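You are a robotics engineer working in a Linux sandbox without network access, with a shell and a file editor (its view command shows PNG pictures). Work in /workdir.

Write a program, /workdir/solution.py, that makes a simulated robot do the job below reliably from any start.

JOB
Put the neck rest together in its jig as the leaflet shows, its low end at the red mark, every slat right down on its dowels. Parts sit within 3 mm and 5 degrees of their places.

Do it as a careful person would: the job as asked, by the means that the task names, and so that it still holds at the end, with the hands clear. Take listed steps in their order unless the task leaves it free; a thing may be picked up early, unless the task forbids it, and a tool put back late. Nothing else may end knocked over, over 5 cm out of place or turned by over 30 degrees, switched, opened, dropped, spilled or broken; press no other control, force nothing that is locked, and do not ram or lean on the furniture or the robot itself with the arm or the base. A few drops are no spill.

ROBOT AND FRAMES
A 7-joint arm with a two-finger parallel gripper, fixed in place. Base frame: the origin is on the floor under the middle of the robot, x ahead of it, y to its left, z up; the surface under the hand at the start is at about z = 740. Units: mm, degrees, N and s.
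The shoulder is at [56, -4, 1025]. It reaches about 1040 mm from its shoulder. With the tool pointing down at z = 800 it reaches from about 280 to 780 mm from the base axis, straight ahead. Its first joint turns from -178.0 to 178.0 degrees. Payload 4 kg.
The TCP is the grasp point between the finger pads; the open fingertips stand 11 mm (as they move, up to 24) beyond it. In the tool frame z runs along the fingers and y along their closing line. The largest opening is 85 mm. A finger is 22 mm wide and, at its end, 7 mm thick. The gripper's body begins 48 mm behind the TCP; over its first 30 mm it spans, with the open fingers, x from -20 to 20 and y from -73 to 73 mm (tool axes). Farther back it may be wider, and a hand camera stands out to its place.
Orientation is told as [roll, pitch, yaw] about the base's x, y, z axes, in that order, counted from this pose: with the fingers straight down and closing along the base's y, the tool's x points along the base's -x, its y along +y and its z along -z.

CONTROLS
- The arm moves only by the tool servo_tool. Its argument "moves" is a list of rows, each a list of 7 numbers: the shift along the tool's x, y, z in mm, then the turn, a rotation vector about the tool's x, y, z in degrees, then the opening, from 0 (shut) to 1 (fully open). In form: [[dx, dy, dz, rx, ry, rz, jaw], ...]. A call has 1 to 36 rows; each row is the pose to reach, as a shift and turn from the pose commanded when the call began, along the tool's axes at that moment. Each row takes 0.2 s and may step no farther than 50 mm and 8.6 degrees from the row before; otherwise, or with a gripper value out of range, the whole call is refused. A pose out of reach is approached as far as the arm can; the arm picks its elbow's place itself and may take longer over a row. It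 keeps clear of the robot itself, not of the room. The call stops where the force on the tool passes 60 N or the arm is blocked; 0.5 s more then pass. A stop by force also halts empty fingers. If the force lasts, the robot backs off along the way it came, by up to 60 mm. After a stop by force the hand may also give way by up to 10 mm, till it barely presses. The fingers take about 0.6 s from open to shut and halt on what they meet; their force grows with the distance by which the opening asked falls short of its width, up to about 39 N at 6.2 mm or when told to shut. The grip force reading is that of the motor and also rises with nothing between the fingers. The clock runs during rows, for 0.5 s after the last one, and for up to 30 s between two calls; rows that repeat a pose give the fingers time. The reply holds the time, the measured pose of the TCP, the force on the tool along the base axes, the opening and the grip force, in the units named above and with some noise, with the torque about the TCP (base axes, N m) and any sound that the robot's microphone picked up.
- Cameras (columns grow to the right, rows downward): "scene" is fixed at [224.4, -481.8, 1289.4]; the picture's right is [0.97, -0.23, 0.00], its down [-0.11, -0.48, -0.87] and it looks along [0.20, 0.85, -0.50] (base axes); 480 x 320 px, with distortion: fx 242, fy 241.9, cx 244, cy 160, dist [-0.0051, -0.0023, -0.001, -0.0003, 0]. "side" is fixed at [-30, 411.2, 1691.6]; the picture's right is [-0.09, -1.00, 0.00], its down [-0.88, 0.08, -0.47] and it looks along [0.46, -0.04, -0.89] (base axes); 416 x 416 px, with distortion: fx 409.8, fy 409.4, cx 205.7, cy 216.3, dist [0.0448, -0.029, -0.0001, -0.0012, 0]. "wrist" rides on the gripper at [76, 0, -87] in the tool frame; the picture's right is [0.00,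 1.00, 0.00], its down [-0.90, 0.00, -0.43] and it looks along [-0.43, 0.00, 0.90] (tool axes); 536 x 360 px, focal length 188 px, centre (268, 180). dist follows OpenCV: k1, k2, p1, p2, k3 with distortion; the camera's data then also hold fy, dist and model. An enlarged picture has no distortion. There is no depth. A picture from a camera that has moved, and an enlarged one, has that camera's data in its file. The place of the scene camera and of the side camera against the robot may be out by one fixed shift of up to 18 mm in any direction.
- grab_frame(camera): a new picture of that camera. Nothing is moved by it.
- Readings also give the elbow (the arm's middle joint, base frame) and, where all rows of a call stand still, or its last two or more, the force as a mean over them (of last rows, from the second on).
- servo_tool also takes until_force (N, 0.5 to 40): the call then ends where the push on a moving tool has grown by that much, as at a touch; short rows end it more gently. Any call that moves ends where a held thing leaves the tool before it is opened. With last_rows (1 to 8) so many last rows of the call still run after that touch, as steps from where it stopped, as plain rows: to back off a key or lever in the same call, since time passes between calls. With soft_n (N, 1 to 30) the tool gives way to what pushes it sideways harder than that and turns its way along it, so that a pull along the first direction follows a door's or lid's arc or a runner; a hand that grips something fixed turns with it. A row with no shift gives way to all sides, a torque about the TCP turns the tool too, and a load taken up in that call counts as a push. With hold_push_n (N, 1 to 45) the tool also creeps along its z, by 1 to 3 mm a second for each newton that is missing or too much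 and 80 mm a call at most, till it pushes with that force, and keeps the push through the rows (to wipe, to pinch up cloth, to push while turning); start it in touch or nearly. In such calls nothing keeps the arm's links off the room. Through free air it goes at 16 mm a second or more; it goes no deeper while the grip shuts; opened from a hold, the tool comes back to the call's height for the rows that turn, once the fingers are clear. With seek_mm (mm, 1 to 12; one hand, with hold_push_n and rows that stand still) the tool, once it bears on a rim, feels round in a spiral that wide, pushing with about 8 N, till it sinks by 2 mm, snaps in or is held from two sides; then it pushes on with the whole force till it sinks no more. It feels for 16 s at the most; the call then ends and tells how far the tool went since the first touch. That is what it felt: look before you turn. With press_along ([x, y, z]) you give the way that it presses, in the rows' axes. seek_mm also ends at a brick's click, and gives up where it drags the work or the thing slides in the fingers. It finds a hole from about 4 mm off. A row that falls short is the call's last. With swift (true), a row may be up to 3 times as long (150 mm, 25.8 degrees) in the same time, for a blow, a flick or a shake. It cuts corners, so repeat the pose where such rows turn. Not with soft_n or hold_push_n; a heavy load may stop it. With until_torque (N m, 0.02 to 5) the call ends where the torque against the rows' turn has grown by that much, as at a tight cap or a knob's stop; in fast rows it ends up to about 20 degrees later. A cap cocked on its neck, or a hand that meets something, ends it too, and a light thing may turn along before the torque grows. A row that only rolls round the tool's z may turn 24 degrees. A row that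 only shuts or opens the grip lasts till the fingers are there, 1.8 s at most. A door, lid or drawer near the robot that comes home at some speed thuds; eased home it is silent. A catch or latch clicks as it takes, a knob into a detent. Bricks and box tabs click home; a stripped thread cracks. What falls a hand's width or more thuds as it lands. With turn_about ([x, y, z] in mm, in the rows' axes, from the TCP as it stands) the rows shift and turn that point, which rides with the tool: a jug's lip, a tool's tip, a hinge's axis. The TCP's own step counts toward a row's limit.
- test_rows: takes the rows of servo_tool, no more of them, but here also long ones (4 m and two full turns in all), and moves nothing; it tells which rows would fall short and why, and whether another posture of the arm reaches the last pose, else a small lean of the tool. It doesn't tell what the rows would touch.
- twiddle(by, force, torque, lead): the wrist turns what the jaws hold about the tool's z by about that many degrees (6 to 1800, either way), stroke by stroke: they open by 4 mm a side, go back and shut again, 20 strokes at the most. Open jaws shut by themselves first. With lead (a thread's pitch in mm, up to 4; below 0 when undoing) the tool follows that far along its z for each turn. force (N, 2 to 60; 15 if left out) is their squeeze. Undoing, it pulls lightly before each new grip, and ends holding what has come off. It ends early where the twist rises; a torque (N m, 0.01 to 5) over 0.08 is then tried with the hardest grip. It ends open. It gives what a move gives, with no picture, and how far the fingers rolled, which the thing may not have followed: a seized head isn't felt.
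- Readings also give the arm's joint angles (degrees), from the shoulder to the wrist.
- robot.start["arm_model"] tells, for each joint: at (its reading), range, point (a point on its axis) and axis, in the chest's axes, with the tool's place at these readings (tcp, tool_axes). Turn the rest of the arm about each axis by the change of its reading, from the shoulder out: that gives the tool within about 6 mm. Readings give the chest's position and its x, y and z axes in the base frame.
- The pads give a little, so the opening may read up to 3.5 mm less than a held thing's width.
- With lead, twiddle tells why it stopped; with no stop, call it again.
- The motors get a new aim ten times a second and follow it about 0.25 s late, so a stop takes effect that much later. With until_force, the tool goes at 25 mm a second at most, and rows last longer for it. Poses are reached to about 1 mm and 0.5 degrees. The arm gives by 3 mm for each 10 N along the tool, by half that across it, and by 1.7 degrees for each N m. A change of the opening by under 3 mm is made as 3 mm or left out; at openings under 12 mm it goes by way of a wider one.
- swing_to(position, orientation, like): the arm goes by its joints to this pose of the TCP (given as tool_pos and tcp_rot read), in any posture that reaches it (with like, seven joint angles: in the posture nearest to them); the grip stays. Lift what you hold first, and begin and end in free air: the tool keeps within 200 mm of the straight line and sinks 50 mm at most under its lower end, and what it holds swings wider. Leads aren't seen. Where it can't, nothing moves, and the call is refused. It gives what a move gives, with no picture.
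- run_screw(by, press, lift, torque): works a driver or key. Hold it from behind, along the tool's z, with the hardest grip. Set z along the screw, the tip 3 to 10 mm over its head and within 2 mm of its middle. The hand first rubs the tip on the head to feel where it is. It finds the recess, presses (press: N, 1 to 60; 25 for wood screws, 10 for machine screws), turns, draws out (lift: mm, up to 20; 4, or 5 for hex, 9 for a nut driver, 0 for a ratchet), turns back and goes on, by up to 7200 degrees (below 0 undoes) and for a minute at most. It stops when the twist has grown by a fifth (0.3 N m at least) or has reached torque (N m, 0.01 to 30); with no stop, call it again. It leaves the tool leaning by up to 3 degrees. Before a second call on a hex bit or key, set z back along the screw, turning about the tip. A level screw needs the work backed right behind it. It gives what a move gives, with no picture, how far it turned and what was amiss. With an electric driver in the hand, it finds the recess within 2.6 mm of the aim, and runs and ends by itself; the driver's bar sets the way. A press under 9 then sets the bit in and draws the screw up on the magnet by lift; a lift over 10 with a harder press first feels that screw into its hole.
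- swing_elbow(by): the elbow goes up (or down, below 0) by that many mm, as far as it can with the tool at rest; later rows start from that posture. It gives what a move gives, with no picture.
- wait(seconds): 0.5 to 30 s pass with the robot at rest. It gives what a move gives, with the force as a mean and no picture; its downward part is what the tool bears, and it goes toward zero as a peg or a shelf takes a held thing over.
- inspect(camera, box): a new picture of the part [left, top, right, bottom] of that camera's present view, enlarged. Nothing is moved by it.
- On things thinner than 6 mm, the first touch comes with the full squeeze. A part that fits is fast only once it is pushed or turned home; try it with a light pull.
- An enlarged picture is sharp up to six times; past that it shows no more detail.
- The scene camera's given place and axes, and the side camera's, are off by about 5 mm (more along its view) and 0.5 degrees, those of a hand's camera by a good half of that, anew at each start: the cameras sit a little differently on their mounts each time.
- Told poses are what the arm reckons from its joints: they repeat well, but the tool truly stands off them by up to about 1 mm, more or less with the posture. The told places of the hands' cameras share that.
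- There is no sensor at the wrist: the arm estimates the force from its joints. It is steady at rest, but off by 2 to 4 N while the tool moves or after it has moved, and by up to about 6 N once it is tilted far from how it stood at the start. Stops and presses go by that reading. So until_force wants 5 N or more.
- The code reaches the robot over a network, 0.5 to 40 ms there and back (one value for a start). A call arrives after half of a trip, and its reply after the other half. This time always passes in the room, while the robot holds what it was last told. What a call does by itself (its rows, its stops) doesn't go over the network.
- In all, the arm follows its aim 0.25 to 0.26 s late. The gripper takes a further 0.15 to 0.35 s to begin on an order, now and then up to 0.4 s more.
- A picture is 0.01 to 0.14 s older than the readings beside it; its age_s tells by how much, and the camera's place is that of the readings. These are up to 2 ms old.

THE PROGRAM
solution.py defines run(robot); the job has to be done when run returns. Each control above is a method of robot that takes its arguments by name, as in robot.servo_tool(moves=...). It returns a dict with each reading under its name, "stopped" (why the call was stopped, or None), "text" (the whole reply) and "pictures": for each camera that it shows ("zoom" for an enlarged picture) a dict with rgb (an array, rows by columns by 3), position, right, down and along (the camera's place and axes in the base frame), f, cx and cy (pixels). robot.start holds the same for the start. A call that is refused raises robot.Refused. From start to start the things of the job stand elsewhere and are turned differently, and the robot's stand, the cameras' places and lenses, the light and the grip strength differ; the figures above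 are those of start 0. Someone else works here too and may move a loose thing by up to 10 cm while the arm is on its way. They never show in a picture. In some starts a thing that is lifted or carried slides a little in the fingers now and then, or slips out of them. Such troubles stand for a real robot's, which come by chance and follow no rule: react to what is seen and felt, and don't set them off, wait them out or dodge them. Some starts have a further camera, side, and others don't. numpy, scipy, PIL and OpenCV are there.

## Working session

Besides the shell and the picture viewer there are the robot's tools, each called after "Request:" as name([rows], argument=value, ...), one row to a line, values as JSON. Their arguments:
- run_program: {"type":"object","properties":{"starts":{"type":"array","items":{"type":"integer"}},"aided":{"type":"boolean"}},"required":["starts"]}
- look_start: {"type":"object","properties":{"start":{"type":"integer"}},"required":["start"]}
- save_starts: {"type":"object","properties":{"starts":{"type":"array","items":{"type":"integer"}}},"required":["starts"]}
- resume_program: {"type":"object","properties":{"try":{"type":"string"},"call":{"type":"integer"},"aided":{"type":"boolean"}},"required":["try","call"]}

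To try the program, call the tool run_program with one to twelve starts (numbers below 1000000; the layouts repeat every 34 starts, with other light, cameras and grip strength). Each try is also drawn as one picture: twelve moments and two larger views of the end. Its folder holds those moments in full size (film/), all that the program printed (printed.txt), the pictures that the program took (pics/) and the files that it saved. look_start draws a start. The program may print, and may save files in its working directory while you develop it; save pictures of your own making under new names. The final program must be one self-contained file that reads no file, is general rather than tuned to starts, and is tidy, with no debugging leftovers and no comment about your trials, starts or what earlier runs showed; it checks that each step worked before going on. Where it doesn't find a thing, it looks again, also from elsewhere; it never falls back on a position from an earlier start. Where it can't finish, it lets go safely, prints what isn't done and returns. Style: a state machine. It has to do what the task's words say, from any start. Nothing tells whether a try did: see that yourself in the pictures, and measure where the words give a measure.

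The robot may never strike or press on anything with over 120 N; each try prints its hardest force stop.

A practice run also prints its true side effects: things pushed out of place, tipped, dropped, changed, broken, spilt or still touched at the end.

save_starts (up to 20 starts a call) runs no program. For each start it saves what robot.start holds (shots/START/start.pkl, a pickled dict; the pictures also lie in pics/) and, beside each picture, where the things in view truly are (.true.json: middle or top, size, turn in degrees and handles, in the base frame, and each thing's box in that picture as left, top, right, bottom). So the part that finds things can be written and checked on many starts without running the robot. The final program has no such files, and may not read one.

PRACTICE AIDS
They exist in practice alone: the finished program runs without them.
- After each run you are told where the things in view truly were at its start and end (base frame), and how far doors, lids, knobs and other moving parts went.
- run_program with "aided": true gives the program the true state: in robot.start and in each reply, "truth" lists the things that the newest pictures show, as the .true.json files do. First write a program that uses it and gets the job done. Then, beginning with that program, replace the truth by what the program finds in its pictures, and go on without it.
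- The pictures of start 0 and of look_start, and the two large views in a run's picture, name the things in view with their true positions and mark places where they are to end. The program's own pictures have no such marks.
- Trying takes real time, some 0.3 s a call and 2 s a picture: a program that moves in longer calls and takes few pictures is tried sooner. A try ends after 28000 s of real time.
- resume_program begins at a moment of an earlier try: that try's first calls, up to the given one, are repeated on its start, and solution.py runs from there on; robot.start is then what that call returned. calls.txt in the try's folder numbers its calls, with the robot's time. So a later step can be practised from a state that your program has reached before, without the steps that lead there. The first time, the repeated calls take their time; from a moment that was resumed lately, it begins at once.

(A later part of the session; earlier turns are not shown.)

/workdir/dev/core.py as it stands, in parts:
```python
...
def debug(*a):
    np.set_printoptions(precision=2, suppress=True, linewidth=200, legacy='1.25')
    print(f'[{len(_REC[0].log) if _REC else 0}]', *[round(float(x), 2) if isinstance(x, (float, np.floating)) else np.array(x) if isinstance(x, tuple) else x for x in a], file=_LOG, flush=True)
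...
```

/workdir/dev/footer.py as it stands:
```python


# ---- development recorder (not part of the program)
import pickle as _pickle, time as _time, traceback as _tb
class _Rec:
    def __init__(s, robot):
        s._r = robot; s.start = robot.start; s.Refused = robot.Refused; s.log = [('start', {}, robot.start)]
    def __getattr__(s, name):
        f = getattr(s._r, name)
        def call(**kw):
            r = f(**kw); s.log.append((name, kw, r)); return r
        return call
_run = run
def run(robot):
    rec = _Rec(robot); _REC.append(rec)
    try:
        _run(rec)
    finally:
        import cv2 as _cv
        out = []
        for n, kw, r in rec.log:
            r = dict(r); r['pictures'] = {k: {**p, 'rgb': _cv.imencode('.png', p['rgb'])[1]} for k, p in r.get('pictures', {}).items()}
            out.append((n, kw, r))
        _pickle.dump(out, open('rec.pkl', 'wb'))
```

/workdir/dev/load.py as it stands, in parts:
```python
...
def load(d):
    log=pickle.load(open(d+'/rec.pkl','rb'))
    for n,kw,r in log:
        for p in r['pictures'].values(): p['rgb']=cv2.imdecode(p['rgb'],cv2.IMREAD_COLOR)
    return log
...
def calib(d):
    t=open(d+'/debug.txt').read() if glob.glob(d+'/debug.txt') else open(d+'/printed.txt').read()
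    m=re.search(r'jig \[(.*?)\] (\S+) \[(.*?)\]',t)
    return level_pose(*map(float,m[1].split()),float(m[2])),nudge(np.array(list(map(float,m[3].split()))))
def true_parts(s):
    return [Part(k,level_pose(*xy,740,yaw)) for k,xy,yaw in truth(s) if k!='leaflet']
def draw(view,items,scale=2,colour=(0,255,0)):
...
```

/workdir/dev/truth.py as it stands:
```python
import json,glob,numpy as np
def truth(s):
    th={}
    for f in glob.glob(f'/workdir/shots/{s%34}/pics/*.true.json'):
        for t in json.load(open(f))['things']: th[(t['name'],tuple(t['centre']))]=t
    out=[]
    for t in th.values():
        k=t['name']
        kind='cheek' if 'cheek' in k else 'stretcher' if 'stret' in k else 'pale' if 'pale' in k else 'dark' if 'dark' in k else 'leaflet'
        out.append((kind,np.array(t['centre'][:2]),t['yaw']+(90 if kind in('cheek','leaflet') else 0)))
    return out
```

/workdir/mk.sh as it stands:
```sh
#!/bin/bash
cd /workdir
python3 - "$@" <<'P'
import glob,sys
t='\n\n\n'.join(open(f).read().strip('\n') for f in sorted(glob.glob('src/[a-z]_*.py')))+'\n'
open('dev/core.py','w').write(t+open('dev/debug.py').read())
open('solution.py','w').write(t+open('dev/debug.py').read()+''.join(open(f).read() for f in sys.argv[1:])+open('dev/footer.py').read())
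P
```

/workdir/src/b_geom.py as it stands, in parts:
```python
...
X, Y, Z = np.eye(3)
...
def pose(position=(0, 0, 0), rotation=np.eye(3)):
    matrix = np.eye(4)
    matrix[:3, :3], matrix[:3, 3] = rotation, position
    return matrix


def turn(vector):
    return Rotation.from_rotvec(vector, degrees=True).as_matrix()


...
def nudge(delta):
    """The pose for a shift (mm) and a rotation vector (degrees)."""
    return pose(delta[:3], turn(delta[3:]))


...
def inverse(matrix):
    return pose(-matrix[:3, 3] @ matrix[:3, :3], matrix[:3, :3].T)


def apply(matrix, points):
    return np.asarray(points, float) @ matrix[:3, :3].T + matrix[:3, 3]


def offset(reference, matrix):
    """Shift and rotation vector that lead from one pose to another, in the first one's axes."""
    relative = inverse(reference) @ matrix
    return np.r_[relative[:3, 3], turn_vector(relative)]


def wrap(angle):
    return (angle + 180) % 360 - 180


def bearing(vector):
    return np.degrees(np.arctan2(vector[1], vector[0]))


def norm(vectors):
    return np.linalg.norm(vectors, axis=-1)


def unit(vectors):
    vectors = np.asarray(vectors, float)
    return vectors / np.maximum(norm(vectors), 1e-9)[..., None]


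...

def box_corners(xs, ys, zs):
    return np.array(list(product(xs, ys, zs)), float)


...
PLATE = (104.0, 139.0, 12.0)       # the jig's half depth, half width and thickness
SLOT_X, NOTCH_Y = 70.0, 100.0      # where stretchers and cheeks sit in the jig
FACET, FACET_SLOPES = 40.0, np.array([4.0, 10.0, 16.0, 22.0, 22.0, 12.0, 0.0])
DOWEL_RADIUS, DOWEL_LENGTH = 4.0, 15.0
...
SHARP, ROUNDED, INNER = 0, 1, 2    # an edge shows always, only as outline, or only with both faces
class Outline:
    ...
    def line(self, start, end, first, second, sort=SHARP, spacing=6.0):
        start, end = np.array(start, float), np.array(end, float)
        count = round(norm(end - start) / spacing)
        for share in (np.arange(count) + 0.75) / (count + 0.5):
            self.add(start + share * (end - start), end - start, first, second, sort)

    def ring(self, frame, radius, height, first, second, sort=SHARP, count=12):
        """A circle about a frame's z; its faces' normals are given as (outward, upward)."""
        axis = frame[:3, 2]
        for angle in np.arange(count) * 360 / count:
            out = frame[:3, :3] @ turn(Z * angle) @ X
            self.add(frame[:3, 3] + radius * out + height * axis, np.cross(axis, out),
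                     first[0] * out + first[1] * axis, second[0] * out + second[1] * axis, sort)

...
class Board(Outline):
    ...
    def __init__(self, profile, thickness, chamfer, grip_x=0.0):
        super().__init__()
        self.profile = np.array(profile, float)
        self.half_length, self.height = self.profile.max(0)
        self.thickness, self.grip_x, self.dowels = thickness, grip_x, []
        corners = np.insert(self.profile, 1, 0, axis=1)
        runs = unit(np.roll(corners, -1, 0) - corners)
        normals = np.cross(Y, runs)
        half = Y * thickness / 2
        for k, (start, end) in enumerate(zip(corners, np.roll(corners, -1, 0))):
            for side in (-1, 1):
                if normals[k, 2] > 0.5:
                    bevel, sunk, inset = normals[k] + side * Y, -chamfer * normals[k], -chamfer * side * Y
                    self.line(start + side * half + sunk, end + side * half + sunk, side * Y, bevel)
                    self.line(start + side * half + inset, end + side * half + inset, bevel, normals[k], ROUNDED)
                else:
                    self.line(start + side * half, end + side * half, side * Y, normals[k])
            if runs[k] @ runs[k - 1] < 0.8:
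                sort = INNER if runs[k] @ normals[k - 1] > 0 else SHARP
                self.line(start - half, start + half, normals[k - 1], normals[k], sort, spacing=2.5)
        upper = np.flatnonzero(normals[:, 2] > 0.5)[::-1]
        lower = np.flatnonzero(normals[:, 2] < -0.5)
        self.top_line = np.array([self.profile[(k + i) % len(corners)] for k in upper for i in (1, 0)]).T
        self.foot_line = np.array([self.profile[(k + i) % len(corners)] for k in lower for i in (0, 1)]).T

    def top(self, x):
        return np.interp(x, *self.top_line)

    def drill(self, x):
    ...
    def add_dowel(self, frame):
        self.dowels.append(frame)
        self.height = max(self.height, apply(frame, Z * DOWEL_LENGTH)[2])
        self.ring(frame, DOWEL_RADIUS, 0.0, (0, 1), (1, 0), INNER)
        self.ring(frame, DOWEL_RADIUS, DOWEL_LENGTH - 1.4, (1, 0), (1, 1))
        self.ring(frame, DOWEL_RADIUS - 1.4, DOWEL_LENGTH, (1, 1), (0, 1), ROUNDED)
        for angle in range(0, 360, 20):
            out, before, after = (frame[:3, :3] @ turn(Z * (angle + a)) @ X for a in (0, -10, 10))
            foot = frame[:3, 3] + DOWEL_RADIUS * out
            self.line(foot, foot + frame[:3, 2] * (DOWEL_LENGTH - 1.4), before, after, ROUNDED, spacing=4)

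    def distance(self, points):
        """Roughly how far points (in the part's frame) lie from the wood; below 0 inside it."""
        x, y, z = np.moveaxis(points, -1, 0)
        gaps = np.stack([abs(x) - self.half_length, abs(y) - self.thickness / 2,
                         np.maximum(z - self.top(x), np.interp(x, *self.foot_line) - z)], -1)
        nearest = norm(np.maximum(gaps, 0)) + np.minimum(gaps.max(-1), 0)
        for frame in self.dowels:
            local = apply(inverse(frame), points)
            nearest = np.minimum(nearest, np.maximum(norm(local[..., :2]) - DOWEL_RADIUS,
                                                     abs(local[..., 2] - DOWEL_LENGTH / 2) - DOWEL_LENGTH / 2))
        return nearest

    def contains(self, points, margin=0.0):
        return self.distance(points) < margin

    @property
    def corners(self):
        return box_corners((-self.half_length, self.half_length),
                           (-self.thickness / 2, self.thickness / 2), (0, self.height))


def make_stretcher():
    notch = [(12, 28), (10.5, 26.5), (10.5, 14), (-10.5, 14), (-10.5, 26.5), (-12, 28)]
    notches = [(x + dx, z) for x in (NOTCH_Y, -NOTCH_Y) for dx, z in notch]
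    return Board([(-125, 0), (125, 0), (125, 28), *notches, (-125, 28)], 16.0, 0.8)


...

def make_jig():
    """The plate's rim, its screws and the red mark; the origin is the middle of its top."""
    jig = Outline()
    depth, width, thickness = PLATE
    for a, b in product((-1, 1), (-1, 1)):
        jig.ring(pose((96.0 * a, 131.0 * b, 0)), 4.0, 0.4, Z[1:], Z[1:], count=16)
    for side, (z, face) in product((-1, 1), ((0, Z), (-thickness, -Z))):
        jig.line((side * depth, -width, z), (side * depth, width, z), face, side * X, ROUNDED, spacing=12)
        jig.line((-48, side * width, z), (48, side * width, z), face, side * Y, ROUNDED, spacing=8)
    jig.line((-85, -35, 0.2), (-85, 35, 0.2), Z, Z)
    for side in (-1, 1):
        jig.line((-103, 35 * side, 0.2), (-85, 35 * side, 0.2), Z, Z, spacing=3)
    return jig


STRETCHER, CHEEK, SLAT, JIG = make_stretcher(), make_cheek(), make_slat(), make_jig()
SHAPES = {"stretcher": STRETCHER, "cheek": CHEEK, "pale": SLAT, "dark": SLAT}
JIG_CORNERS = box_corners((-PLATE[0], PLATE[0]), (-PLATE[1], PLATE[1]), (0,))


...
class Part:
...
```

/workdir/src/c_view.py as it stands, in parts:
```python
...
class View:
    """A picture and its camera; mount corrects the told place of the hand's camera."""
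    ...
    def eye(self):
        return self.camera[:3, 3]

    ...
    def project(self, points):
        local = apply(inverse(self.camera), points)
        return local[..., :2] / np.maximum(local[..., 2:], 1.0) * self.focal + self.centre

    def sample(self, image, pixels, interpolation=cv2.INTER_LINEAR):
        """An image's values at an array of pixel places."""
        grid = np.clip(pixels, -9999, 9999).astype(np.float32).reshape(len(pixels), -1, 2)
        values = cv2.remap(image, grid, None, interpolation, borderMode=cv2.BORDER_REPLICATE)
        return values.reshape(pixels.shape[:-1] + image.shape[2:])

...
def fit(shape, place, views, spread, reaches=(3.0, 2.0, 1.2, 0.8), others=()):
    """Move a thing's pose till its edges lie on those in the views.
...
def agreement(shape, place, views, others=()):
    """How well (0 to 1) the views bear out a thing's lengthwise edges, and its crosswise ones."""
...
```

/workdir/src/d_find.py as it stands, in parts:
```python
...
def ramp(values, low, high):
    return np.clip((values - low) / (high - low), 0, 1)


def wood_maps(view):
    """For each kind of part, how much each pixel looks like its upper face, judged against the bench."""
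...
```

View /workdir/view/a.png

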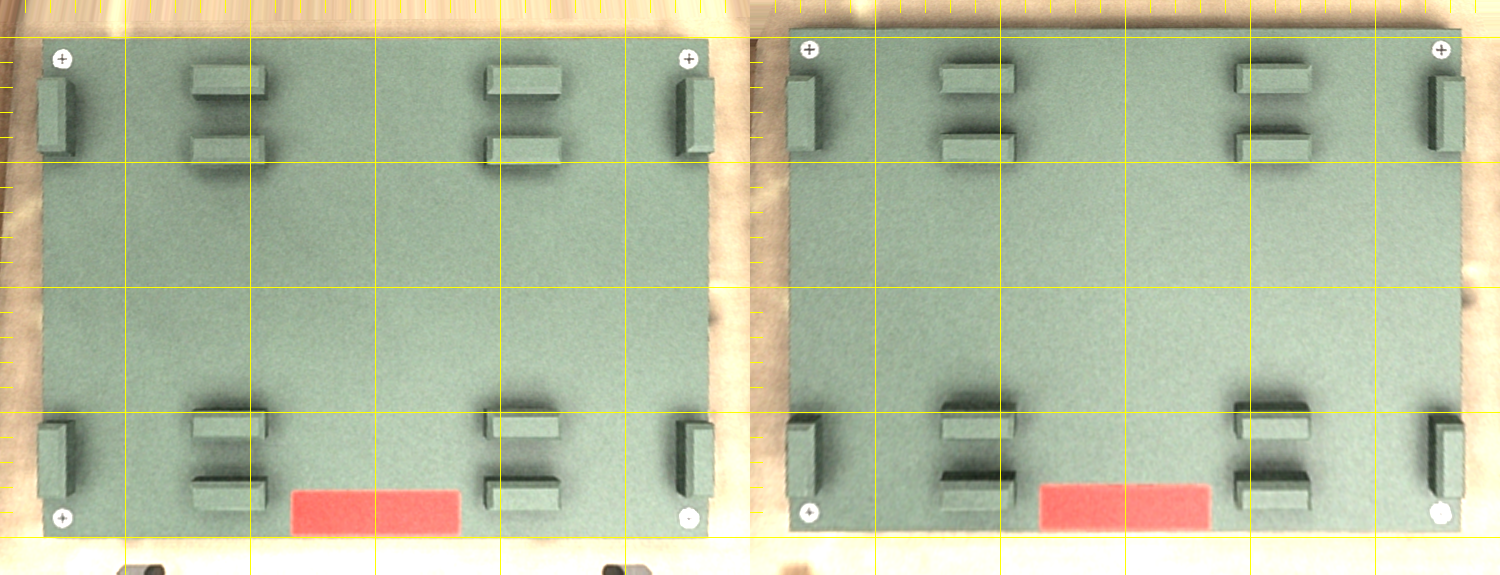

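```bash
cd /workdir && python3 - <<'P'
t=open('src/b_geom.py').read()
t=t.replace('''def wrap(angle):''','''def blend(start, end, share):
    return start @ nudge(offset(start, end) * share)


def wrap(angle):''')
t=t.replace('''def box_corners(xs, ys, zs):
    return np.array(list(product(xs, ys, zs)), float)
''','''def lattice(xs, ys, zs):
    return np.array(list(product(xs, ys, zs)), float)


def box_distance(gaps):
    """The distance from a box (below 0 inside it), from the gaps to its sides along each axis."""
    return norm(np.maximum(gaps, 0)) + np.minimum(gaps.max(-1), 0)
''')
t=t.replace('''        nearest = norm(np.maximum(gaps, 0)) + np.minimum(gaps.max(-1), 0)
''','''        nearest = box_distance(gaps)
''')
t=t.replace('''        self.foot_line = np.array([self.profile[(k + i) % len(corners)] for k in lower for i in (0, 1)]).T
''','''        self.foot_line = np.array([self.profile[(k + i) % len(corners)] for k in lower for i in (0, 1)]).T
        self.points = np.vstack([lattice([x], (-thickness / 2, 0, thickness / 2),
                                         np.linspace(0, self.top(x), int(self.top(x) / 16) + 2))
                                 for x in np.linspace(-self.half_length, self.half_length, 25)])
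''')
t=t.replace('''        self.dowels.append(frame)
''','''        self.dowels.append(frame)
        self.points = np.vstack([self.points, apply(frame, lattice((-3, 3), (-3, 3), (DOWEL_LENGTH,)))])
''')
a=t.index('    @property\n    def corners(self):\n        return box_corners'); b=t.index('def make_stretcher')
t=t[:a].rstrip('\n')+'\n\n\n'+t[b:]
t=t.replace('''    @property
    def corners(self):
        return apply(self.pose, self.shape.corners)
''','''    @property
    def points(self):
        return apply(self.pose, self.shape.points)

    @property
    def middle(self):
        return self.points.mean(0)
''')
a=t.index('def make_jig'); b=t.index('STRETCHER, CHEEK, SLAT, JIG')
t=t[:a]+'''class Jig(Outline):
    """The plate's rim, its screws and the red mark; the origin is the middle of its top."""

    def __init__(self):
        super().__init__()
        depth, width, thickness = PLATE
        for a, b in product((-1, 1), (-1, 1)):
            self.ring(pose((96.0 * a, 131.0 * b, 0)), 4.0, 0.4, Z[1:], Z[1:], count=16)
        for side, (z, face) in product((-1, 1), ((0, Z), (-thickness, -Z))):
            self.line((side * depth, -width, z), (side * depth, width, z), face, side * X, ROUNDED, spacing=12)
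            self.line((-48, side * width, z), (48, side * width, z), face, side * Y, ROUNDED, spacing=8)
        self.line((-85, -35, 0.2), (-85, 35, 0.2), Z, Z)
        for side in (-1, 1):
            self.line((-103, 35 * side, 0.2), (-85, 35 * side, 0.2), Z, Z, spacing=3)
        self.points = lattice(np.linspace(-depth, depth, 15), np.linspace(-width, width, 19), (BLOCK_HEIGHT,))

    def distance(self, points):
        """How far points lie from the plate, its guide blocks and its end stops."""
        folded = np.concatenate([abs(points[..., :2]), points[..., 2:]], -1)
        boxes = [((0, 0, -PLATE[2]), PLATE), ((SLOT_X, 131.5, 0), (15, 6, BLOCK_HEIGHT))]
        boxes += [((SLOT_X + side, 60, 0), (6, 15, BLOCK_HEIGHT)) for side in (-14.5, 14.5)]
        return np.min([box_distance(abs(folded - middle) - half) for middle, half in boxes], 0)


'''+t[b:]
t=t.replace('make_jig()','Jig()')
t=t.replace('''JIG_CORNERS = box_corners((-PLATE[0], PLATE[0]), (-PLATE[1], PLATE[1]), (0,))
''','')
t=t.replace('''SLOT_X, NOTCH_Y =''','''BLOCK_HEIGHT = 10.0
SLOT_X, NOTCH_Y =''')
t=t.replace('box_corners','lattice')
open('src/b_geom.py','w').write(t)
for f in ('e_arm','f_job'):
    t=open(f'src/{f}.py').read().replace('box_corners','lattice'); open(f'src/{f}.py','w').write(t)
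P
cat >> src/d_find.py <<'P'


# ----------------------------------------------------------------------------- finding a part in any pose

class Silhouettes:
    """Scores poses of a part by how well its outline covers wood of its colour that nothing else explains."""

    def __init__(self, views, kind, known):
        self.views, self.shape, self.inner, self.outer = views, SHAPES[kind], [], []
        for view in views:
            explained = np.zeros(view.open.shape, np.float32)
            for part in known:
                cv2.fillConvexPoly(explained, cv2.convexHull(np.round(view.project(part.points)).astype(np.int32)), 1)
            likeness = cv2.GaussianBlur(wood_maps(view)[kind], (0, 0), 1.0)
            self.inner.append(np.where(view.open, likeness * (1 - 0.6 * explained), 0.3).astype(np.float32))
            self.outer.append(likeness * (1 - explained) * view.open)

    def covered(self, points):
        return np.prod([view.sample(inner, view.project(points)) for view, inner in zip(self.views, self.inner)], 0)

    def score(self, places):
        shape, total = self.shape, 0
        xs = np.linspace(-0.96, 0.96, 8) * shape.half_length
        heights = shape.top(xs)
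        along, sideways, up, origin = (places[:, None, :3, k] for k in range(4))
        middles = origin + xs[:, None] * along + heights[:, None] / 2 * up
        for view, inner, outer in zip(self.views, self.inner, self.outer):
            across = unit(np.cross(along, middles - view.eye))
            half = (abs((across * sideways).sum(-1)) * shape.thickness + abs((across * up).sum(-1)) * heights) / 2
            inside = np.hstack([middles + across * half[..., None] * share for share in (-0.6, 0.6)])
            outside = np.hstack([middles + across * (half[..., None] + 4) * side for side in (-1, 1)]
                                + [middles[:, [0, -1]] + along * np.array([[-gap], [gap]]) for gap in (12, 20)])
            total += view.sample(inner, view.project(inside)).mean(1)
            total -= 0.6 * view.sample(outer, view.project(outside)).mean(1)
        return total / len(self.views)

    def likeliest(self, near, bench, count):
        """A few different poses round a spot that score well, found by climbing from many random ones."""
        random = np.random.default_rng(0)
        spots = random.uniform((*near[:2] - 170, bench + 5), (*near[:2] + 170, bench + 135), (30000, 3))
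        odds = self.covered(spots).astype(float) + 1e-6
        spots = spots[random.choice(len(spots), 20000, p=odds / odds.sum())]
        angles = np.column_stack([random.uniform(-180, 180, (len(spots), 2)), random.normal(0, 12, len(spots))])
        places = np.tile(np.eye(4), (len(spots), 1, 1))
        places[:, :3, :3] = Rotation.from_euler("ZYX", angles[:, [0, 2, 1]], degrees=True).as_matrix()
        centre = pose(Z * self.shape.top(0) / 2)
        places[:, :3, 3] = spots
        places = places[np.argsort(-self.score(places @ inverse(centre)))[:300]]
        for size in np.geomspace(1, 0.15, 14):
            deltas = size * random.normal(0, (25, 5, 5, 35, 3, 3), (len(places), 8, 6))
            deltas *= random.random(deltas.shape) < 0.5
            deltas[:, 0] = 0
            steps = np.tile(np.eye(4), (len(places), 8, 1, 1))
            steps[..., :3, 3] = deltas[..., :3]
            steps[..., :3, :3] = turn(deltas[..., 3:].reshape(-1, 3)).reshape(-1, 8, 3, 3)
            children = places[:, None] @ steps
            scores = self.score(children.reshape(-1, 4, 4) @ inverse(centre)).reshape(-1, 8)
            places = children[np.arange(len(places)), scores.argmax(1)]
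        places, chosen = places[np.argsort(-scores.max(1))], []
        while len(places) and len(chosen) < count:
            chosen.append(places[0] @ inverse(centre))
            ends = np.stack([apply(inverse(places[0]), places[:, :3, 3] + x * places[:, :3, 0]) for x in (-100, 100)])
            places = places[(norm(ends[..., 1:]).max(0) > 10) | (abs(ends[..., 0].mean(0)) > 30)]
        return chosen


def rolled(shape, place, angle):
    """A part's pose after a roll about its long middle line."""
    centre = pose(Z * shape.top(0) / 2)
    return place @ centre @ pose(rotation=turn(X * angle)) @ inverse(centre)


def find_astray(views, kind, near, bench, known):
    """A part that may lie any way up and on anything, round a spot; or None."""
    shape, candidates = SHAPES[kind], []

    def judged(place):
        points = apply(place, shape.points)
        sunk = min([points[:, 2].min() - bench] + [other.distance(points).min() for other in known])
        return np.prod(agreement(shape, place, views, known)) * ramp(sunk, -7, -3), place

    for guess in Silhouettes(views, kind, known).likeliest(near, bench, 6):
        for angle in range(0, 180 if shape is SLAT else 360, 30):
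            candidates.append(judged(fit(shape, rolled(shape, guess, angle), views, ANY_WAY, (7.0, 4.5, 3.0), known)))
    best = sorted(candidates, key=lambda c: -c[0])[:6]
    place = max((judged(fit(shape, place @ pose(X * slide), views, ANY_WAY, (5.0, 3.0, 2.0, 1.3), known))
                 for _, place in best for slide in (0, -9, 9)), key=lambda c: c[0])[1]
    lengthwise, crosswise = agreement(shape, place, views, known)
    debug("astray", kind, place[:3, 3], bearing(place[:3, 0]), place[2, :3], lengthwise, crosswise, np.array([c[0] for c in best]))
    return Part(kind, place) if lengthwise > 0.42 and crosswise > 0.3 else None
P
sed -i 's/^ON_A_LEVEL = \(.*\)$/ON_A_LEVEL = \1\nANY_WAY = (10, 10, 10, 20, 5, 5)/' src/d_find.py
./mk.sh; cat > dev/ast.py <<'P'
P
rm dev/ast.py; cat > dev/t3.py <<'P'
from load import *
import time
out=[]
for d,idx,near in (('runs/016_start3',(43,45,47),(398,441)),('runs/016_start7',(59,61,64),(532,30))):
    log=load(d); jig,m=calib(d); s=int(d.split('start')[1])
    vs=[View(log[i-1][2]['pictures']['zoom'],m,30) for i in idx]
    known=true_parts(s)
    gone=min((p for p in known if p.kind=='stretcher'),key=lambda p:norm(p.pose[:3,3]-jig[:3,3])); known.remove(gone)
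    t=time.time()
    g=Silhouettes(vs,'stretcher',known).likeliest(np.array(near,float),740,6); print(time.time()-t)
    p=find_astray(vs,'stretcher',np.array(near,float),740,known); print(time.time()-t, p and p.middle)
    out.append(np.hstack([draw(v,[(STRETCHER,g[0],(255,0,0))]+([(STRETCHER,p.pose)] if p else []),1) for v in vs]))
cv2.imwrite('view/a.png',np.vstack(out))
P
python3 dev/t3.py
```

```text
0.4845731258392334
[0] astray stretcher [365.06 460.67 747.98] 44.98 [-0.01  0.91  0.41] 0.65 0.56 [0.36 0.36 0.36 0.36 0.36 0.36]
8.87655520439148 [373.62 452.16 753.35]
0.44711780548095703
[0] astray stretcher [504.22  60.46 766.49] -106.85 [-0.03 -0.99  0.16] 0.66 0.58 [0.4  0.4  0.39 0.39 0.39 0.39]
9.422845840454102 [516.68  56.62 768.6 ]
```

View /workdir/view/a.png

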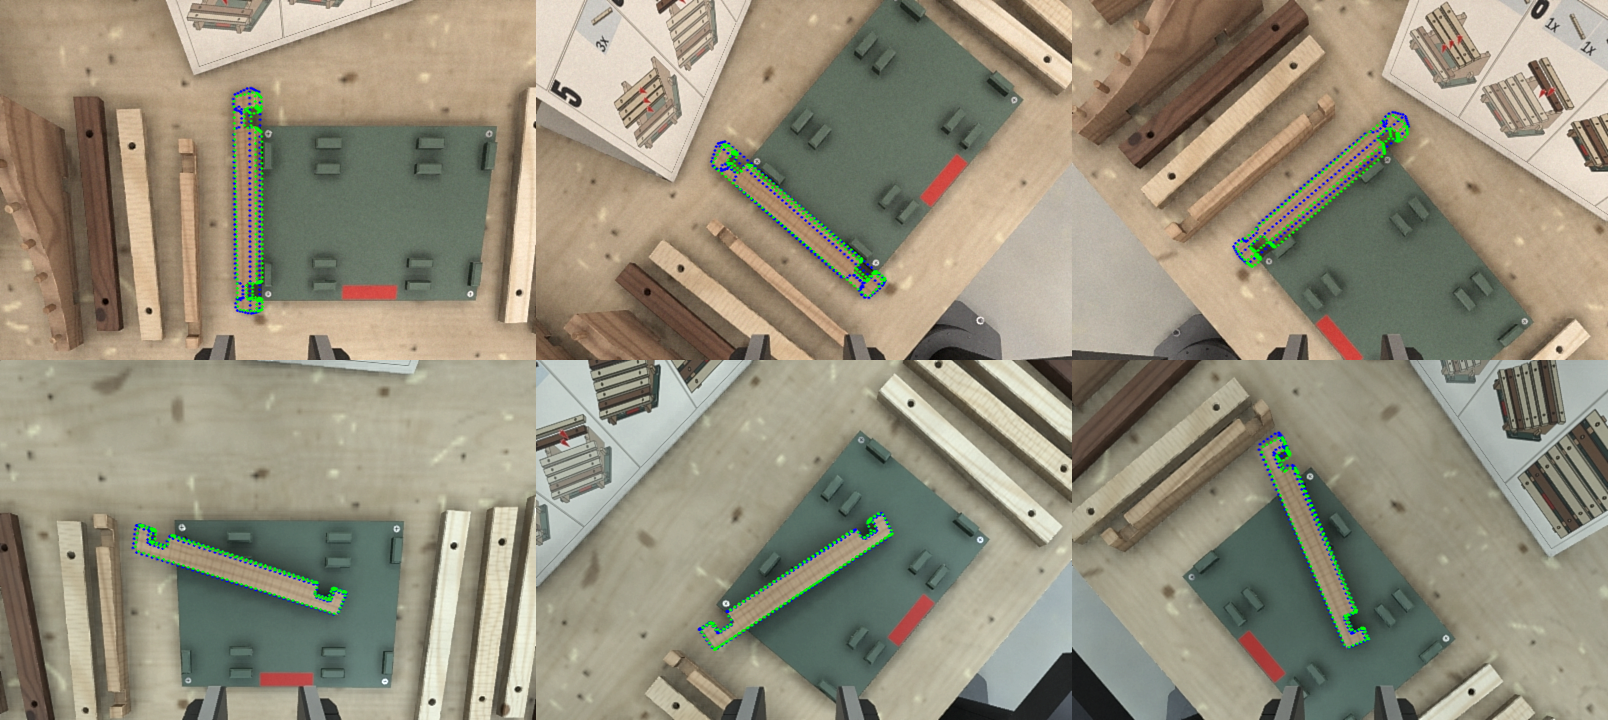

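```bash
cd /workdir && wc -l src/*.py dev/*.py && cat mk.sh && cat src/a_head.py src/b_geom.py
```

```text
    13 src/a_head.py
   304 src/b_geom.py
   185 src/c_view.py
   190 src/d_find.py
   162 src/e_arm.py
   335 src/f_job.py
    29 dev/cal0.py
    28 dev/cal1.py
    30 dev/cal2.py
    28 dev/cal3.py
     8 dev/calls.py
    78 dev/cheekfit.py
    17 dev/col.py
  1209 dev/core.py
    17 dev/debug.py
    19 dev/det.py
    16 dev/det2.py
    18 dev/det3.py
    24 dev/footer.py
    21 dev/leaf.py
    41 dev/lib0.py
    31 dev/load.py
    12 dev/mont.py
    15 dev/notch_main.py
    17 dev/orth.py
    10 dev/pp.py
    12 dev/show.py
  1039 dev/sol_v1.py
    17 dev/survey_main.py
    13 dev/t1.py
     8 dev/t2.py
    13 dev/t3.py
    11 dev/truth.py
  3970 total
#!/bin/bash
cd /workdir
python3 - "$@" <<'P'
import glob,sys
t='\n\n\n'.join(open(f).read().strip('\n') for f in sorted(glob.glob('src/[a-z]_*.py')))+'\n'
open('dev/core.py','w').write(t+open('dev/debug.py').read())
open('solution.py','w').write(t+open('dev/debug.py').read()+''.join(open(f).read() for f in sys.argv[1:])+open('dev/footer.py').read())
P
"""Assemble the neck rest in its jig: two stretchers, two cheeks, seven slats.

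Everything is found with the hand's camera, whose mounting is first calibrated on the jig.
Poses are 4 x 4 matrices in the base frame (mm). A part's frame has x along its length
(a cheek's points to its high end), z up, and its origin in the middle of its underside.
"""
from dataclasses import dataclass
from itertools import product

import cv2
import numpy as np
from scipy.spatial.transform import Rotation

# ----------------------------------------------------------------------------- poses

X, Y, Z = np.eye(3)
TOOL_DOWN = np.diag([-1.0, 1.0, -1.0])


def pose(position=(0, 0, 0), rotation=np.eye(3)):
    matrix = np.eye(4)
    matrix[:3, :3], matrix[:3, 3] = rotation, position
    return matrix


def turn(vector):
    return Rotation.from_rotvec(vector, degrees=True).as_matrix()


def turn_vector(rotation):
    return Rotation.from_matrix(rotation[:3, :3]).as_rotvec(degrees=True)


def level_pose(x, y, z, yaw):
    return pose((x, y, z), turn(Z * yaw))


def nudge(delta):
    """The pose for a shift (mm) and a rotation vector (degrees)."""
    return pose(delta[:3], turn(delta[3:]))


def shifted(matrix, shift):
    return pose(matrix[:3, 3] + shift, matrix[:3, :3])


def inverse(matrix):
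    return pose(-matrix[:3, 3] @ matrix[:3, :3], matrix[:3, :3].T)


def apply(matrix, points):
    return np.asarray(points, float) @ matrix[:3, :3].T + matrix[:3, 3]


def offset(reference, matrix):
    """Shift and rotation vector that lead from one pose to another, in the first one's axes."""
    relative = inverse(reference) @ matrix
    return np.r_[relative[:3, 3], turn_vector(relative)]


def blend(start, end, share):
    return start @ nudge(offset(start, end) * share)


def wrap(angle):
    return (angle + 180) % 360 - 180


def bearing(vector):
    return np.degrees(np.arctan2(vector[1], vector[0]))


def norm(vectors):
    return np.linalg.norm(vectors, axis=-1)


def unit(vectors):
    vectors = np.asarray(vectors, float)
    return vectors / np.maximum(norm(vectors), 1e-9)[..., None]


def hand_axes(yaw, lean):
    """Fingers down, camera towards yaw, and the wrist leaning away from the camera's side."""
    return turn(Z * (yaw + 180)) @ TOOL_DOWN @ turn(Y * lean)


def lattice(xs, ys, zs):
    return np.array(list(product(xs, ys, zs)), float)


def box_distance(gaps):
    """The distance from a box (below 0 inside it), from the gaps to its sides along each axis."""
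    return norm(np.maximum(gaps, 0)) + np.minimum(gaps.max(-1), 0)


# ----------------------------------------------------------------------------- the kit

PLATE = (104.0, 139.0, 12.0)       # the jig's half depth, half width and thickness
BLOCK_HEIGHT = 10.0
SLOT_X, NOTCH_Y = 70.0, 100.0      # where stretchers and cheeks sit in the jig
FACET, FACET_SLOPES = 40.0, np.array([4.0, 10.0, 16.0, 22.0, 22.0, 12.0, 0.0])
DOWEL_RADIUS, DOWEL_LENGTH = 4.0, 15.0
SLAT_COLOURS = ("pale", "dark", "pale", "pale", "pale", "dark", "pale")   # from the low end

CHEEK_X = np.r_[0, np.cumsum(FACET * np.cos(np.radians(FACET_SLOPES)))]
CHEEK_X -= CHEEK_X[-1] / 2
CHEEK_Z = 32.0 + np.r_[0, np.cumsum(FACET * np.sin(np.radians(FACET_SLOPES)))]
DOWELS = [pose((x, 0, z), turn(-Y * slope)) for x, z, slope in
          zip((CHEEK_X[1:] + CHEEK_X[:-1]) / 2, (CHEEK_Z[1:] + CHEEK_Z[:-1]) / 2, FACET_SLOPES)]

SHARP, ROUNDED, INNER = 0, 1, 2    # an edge shows always, only as outline, or only with both faces


class Outline:
    """Points on a thing's edges, each with its tangent and the normals of its two faces."""

    def __init__(self):
        self.samples = np.zeros((0, 13))

    def add(self, point, tangent, first, second, sort):
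        self.samples = np.vstack([self.samples, np.r_[point, unit(tangent), unit(first), unit(second), sort]])

    def line(self, start, end, first, second, sort=SHARP, spacing=6.0):
        start, end = np.array(start, float), np.array(end, float)
        count = round(norm(end - start) / spacing)
        for share in (np.arange(count) + 0.75) / (count + 0.5):
            self.add(start + share * (end - start), end - start, first, second, sort)

    def ring(self, frame, radius, height, first, second, sort=SHARP, count=12):
        """A circle about a frame's z; its faces' normals are given as (outward, upward)."""
        axis = frame[:3, 2]
        for angle in np.arange(count) * 360 / count:
            out = frame[:3, :3] @ turn(Z * angle) @ X
            self.add(frame[:3, 3] + radius * out + height * axis, np.cross(axis, out),
                     first[0] * out + first[1] * axis, second[0] * out + second[1] * axis, sort)

    def facing(self, eye):
        """Points and tangents of the edges that face an eye at this place."""
        sight = eye - self.samples[:, :3]
        first = (sight * self.samples[:, 6:9]).sum(1) > 0
        second = (sight * self.samples[:, 9:12]).sum(1) > 0
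        shown = np.choose(self.samples[:, 12].astype(int), [first | second, first ^ second, first & second])
        return self.samples[shown, :3], self.samples[shown, 3:6]

    def contains(self, points, margin=0.0):
        return np.zeros(points.shape[:-1], bool)


class Board(Outline):
    """A wooden part: a side profile (x, z, anticlockwise) of even thickness."""

    def __init__(self, profile, thickness, chamfer, grip_x=0.0):
        super().__init__()
        self.profile = np.array(profile, float)
        self.half_length, self.height = self.profile.max(0)
        self.thickness, self.grip_x, self.dowels = thickness, grip_x, []
        corners = np.insert(self.profile, 1, 0, axis=1)
        runs = unit(np.roll(corners, -1, 0) - corners)
        normals = np.cross(Y, runs)
        half = Y * thickness / 2
        for k, (start, end) in enumerate(zip(corners, np.roll(corners, -1, 0))):
            for side in (-1, 1):
                if normals[k, 2] > 0.5:
                    bevel, sunk, inset = normals[k] + side * Y, -chamfer * normals[k], -chamfer * side * Y
                    self.line(start + side * half + sunk, end + side * half + sunk, side * Y, bevel)
                    self.line(start + side * half + inset, end + side * half + inset, bevel, normals[k], ROUNDED)
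                else:
                    self.line(start + side * half, end + side * half, side * Y, normals[k])
            if runs[k] @ runs[k - 1] < 0.8:
                sort = INNER if runs[k] @ normals[k - 1] > 0 else SHARP
                self.line(start - half, start + half, normals[k - 1], normals[k], sort, spacing=2.5)
        upper = np.flatnonzero(normals[:, 2] > 0.5)[::-1]
        lower = np.flatnonzero(normals[:, 2] < -0.5)
        self.top_line = np.array([self.profile[(k + i) % len(corners)] for k in upper for i in (1, 0)]).T
        self.foot_line = np.array([self.profile[(k + i) % len(corners)] for k in lower for i in (0, 1)]).T
        self.points = np.vstack([lattice([x], (-thickness / 2, 0, thickness / 2),
                                         np.linspace(0, self.top(x), int(self.top(x) / 16) + 2))
                                 for x in np.linspace(-self.half_length, self.half_length, 25)])

    def top(self, x):
        return np.interp(x, *self.top_line)

    def drill(self, x):
        frame = pose((x, 0, self.height))
        self.ring(frame, 4.3, -1.2, (-1, 1), (-1, 0), count=16)
        self.ring(frame, 5.5, 0.0, (0, 1), (-1, 1), ROUNDED, count=16)

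    def add_dowel(self, frame):
        self.dowels.append(frame)
        self.points = np.vstack([self.points, apply(frame, lattice((-3, 3), (-3, 3), (DOWEL_LENGTH,)))])
        self.height = max(self.height, apply(frame, Z * DOWEL_LENGTH)[2])
        self.ring(frame, DOWEL_RADIUS, 0.0, (0, 1), (1, 0), INNER)
        self.ring(frame, DOWEL_RADIUS, DOWEL_LENGTH - 1.4, (1, 0), (1, 1))
        self.ring(frame, DOWEL_RADIUS - 1.4, DOWEL_LENGTH, (1, 1), (0, 1), ROUNDED)
        for angle in range(0, 360, 20):
            out, before, after = (frame[:3, :3] @ turn(Z * (angle + a)) @ X for a in (0, -10, 10))
            foot = frame[:3, 3] + DOWEL_RADIUS * out
            self.line(foot, foot + frame[:3, 2] * (DOWEL_LENGTH - 1.4), before, after, ROUNDED, spacing=4)

    def distance(self, points):
        """Roughly how far points (in the part's frame) lie from the wood; below 0 inside it."""
        x, y, z = np.moveaxis(points, -1, 0)
        gaps = np.stack([abs(x) - self.half_length, abs(y) - self.thickness / 2,
                         np.maximum(z - self.top(x), np.interp(x, *self.foot_line) - z)], -1)
        nearest = box_distance(gaps)
        for frame in self.dowels:
            local = apply(inverse(frame), points)
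            nearest = np.minimum(nearest, np.maximum(norm(local[..., :2]) - DOWEL_RADIUS,
                                                     abs(local[..., 2] - DOWEL_LENGTH / 2) - DOWEL_LENGTH / 2))
        return nearest

    def contains(self, points, margin=0.0):
        return self.distance(points) < margin


def make_stretcher():
    notch = [(12, 28), (10.5, 26.5), (10.5, 14), (-10.5, 14), (-10.5, 26.5), (-12, 28)]
    notches = [(x + dx, z) for x in (NOTCH_Y, -NOTCH_Y) for dx, z in notch]
    return Board([(-125, 0), (125, 0), (125, 28), *notches, (-125, 28)], 16.0, 0.8)


def make_cheek():
    notches = [(x + dx, z) for x in (-SLOT_X, SLOT_X) for dx, z in ((-8.5, 0), (-8.5, 14), (8.5, 14), (8.5, 0))]
    cheek = Board([(CHEEK_X[0], 0), *notches, (CHEEK_X[-1], 0), *zip(CHEEK_X[::-1], CHEEK_Z[::-1])],
                  20.0, 0.5, grip_x=25.0)
    for frame in DOWELS:
        cheek.add_dowel(frame)
    return cheek


def make_slat():
    slat = Board([(-140, 0), (140, 0), (140, 15), (-140, 15)], 29.0, 1.2)
    for x in (-NOTCH_Y, NOTCH_Y):
        slat.drill(x)
    return slat


class Jig(Outline):
    """The plate's rim, its screws and the red mark; the origin is the middle of its top."""

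    def __init__(self):
        super().__init__()
        depth, width, thickness = PLATE
        for a, b in product((-1, 1), (-1, 1)):
            self.ring(pose((96.0 * a, 131.0 * b, 0)), 4.0, 0.4, Z[1:], Z[1:], count=16)
        for side, (z, face) in product((-1, 1), ((0, Z), (-thickness, -Z))):
            self.line((side * depth, -width, z), (side * depth, width, z), face, side * X, ROUNDED, spacing=12)
            self.line((-48, side * width, z), (48, side * width, z), face, side * Y, ROUNDED, spacing=8)
        self.line((-85, -35, 0.2), (-85, 35, 0.2), Z, Z)
        for side in (-1, 1):
            self.line((-103, 35 * side, 0.2), (-85, 35 * side, 0.2), Z, Z, spacing=3)
        self.points = lattice(np.linspace(-depth, depth, 15), np.linspace(-width, width, 19), (BLOCK_HEIGHT,))

    def distance(self, points):
        """How far points lie from the plate, its guide blocks and its end stops."""
        folded = np.concatenate([abs(points[..., :2]), points[..., 2:]], -1)
        boxes = [((0, 0, -PLATE[2]), PLATE), ((SLOT_X, 131.5, 0), (15, 6, BLOCK_HEIGHT))]
        boxes += [((SLOT_X + side, 60, 0), (6, 15, BLOCK_HEIGHT)) for side in (-14.5, 14.5)]
        return np.min([box_distance(abs(folded - middle) - half) for middle, half in boxes], 0)


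STRETCHER, CHEEK, SLAT, JIG = make_stretcher(), make_cheek(), make_slat(), Jig()
SHAPES = {"stretcher": STRETCHER, "cheek": CHEEK, "pale": SLAT, "dark": SLAT}


@dataclass(eq=False)
class Part:
    kind: str
    pose: np.ndarray

    @property
    def shape(self):
        return SHAPES[self.kind]

    @property
    def points(self):
        return apply(self.pose, self.shape.points)

    @property
    def middle(self):
        return self.points.mean(0)

    def distance(self, points):
        return self.shape.distance(apply(inverse(self.pose), points))


# ----------------------------------------------------------------------------- the hand

MAX_OPENING = 85.0
CAMERA_IN_TOOL = pose((76.3, 0, -87), np.array([[0, 1, 0], [-0.9026, 0, -0.4305], [-0.4305, 0, 0.9026]]).T)


def fingertip_depth(opening):
    return np.interp(opening, (0, 17, 29, 45, 65, 85), (24.3, 24.1, 23.5, 21.8, 17.8, 11.0))


def hand_blocks(opening):
    """Corners of blocks (tool frame) that enclose the fingers and their links, then the body."""
    gap, tip = opening / 2, fingertip_depth(opening)
    blocks = []
    for side in (-1, 1):
        blocks += [lattice((-11, 11), (side * gap, side * (gap + 7.5)), (tip - 38, tip)),
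                   lattice((-7, 7), (side * gap, side * (gap + 13.5)), (tip - 43, tip - 6)),
                   np.array([(x, side * y, z) for x in (-17, 17) for y, z in
                             ((gap, tip - 42), (gap + 31, tip - 46), (7, -78), (70, -70))])]
    return blocks + [lattice((-20, 20), (-42, 42), (-90, -49))]


def hand_points(opening):
    """Points all over the hand and its camera (tool frame), for checks of clearance."""
    blocks = hand_blocks(opening) + [lattice((62, 98), (-22, 22), (-118, -82)),
                                     lattice((-57, -30), (-20, 20), (-122, -84))]
    shares = np.array([[np.prod([s if bit else 1 - s for s, bit in zip(at, bits)])
                        for bits in product((0, 1), repeat=3)] for at in product((0, 0.5, 1), repeat=3)])
    return np.vstack([shares @ block for block in blocks])
```

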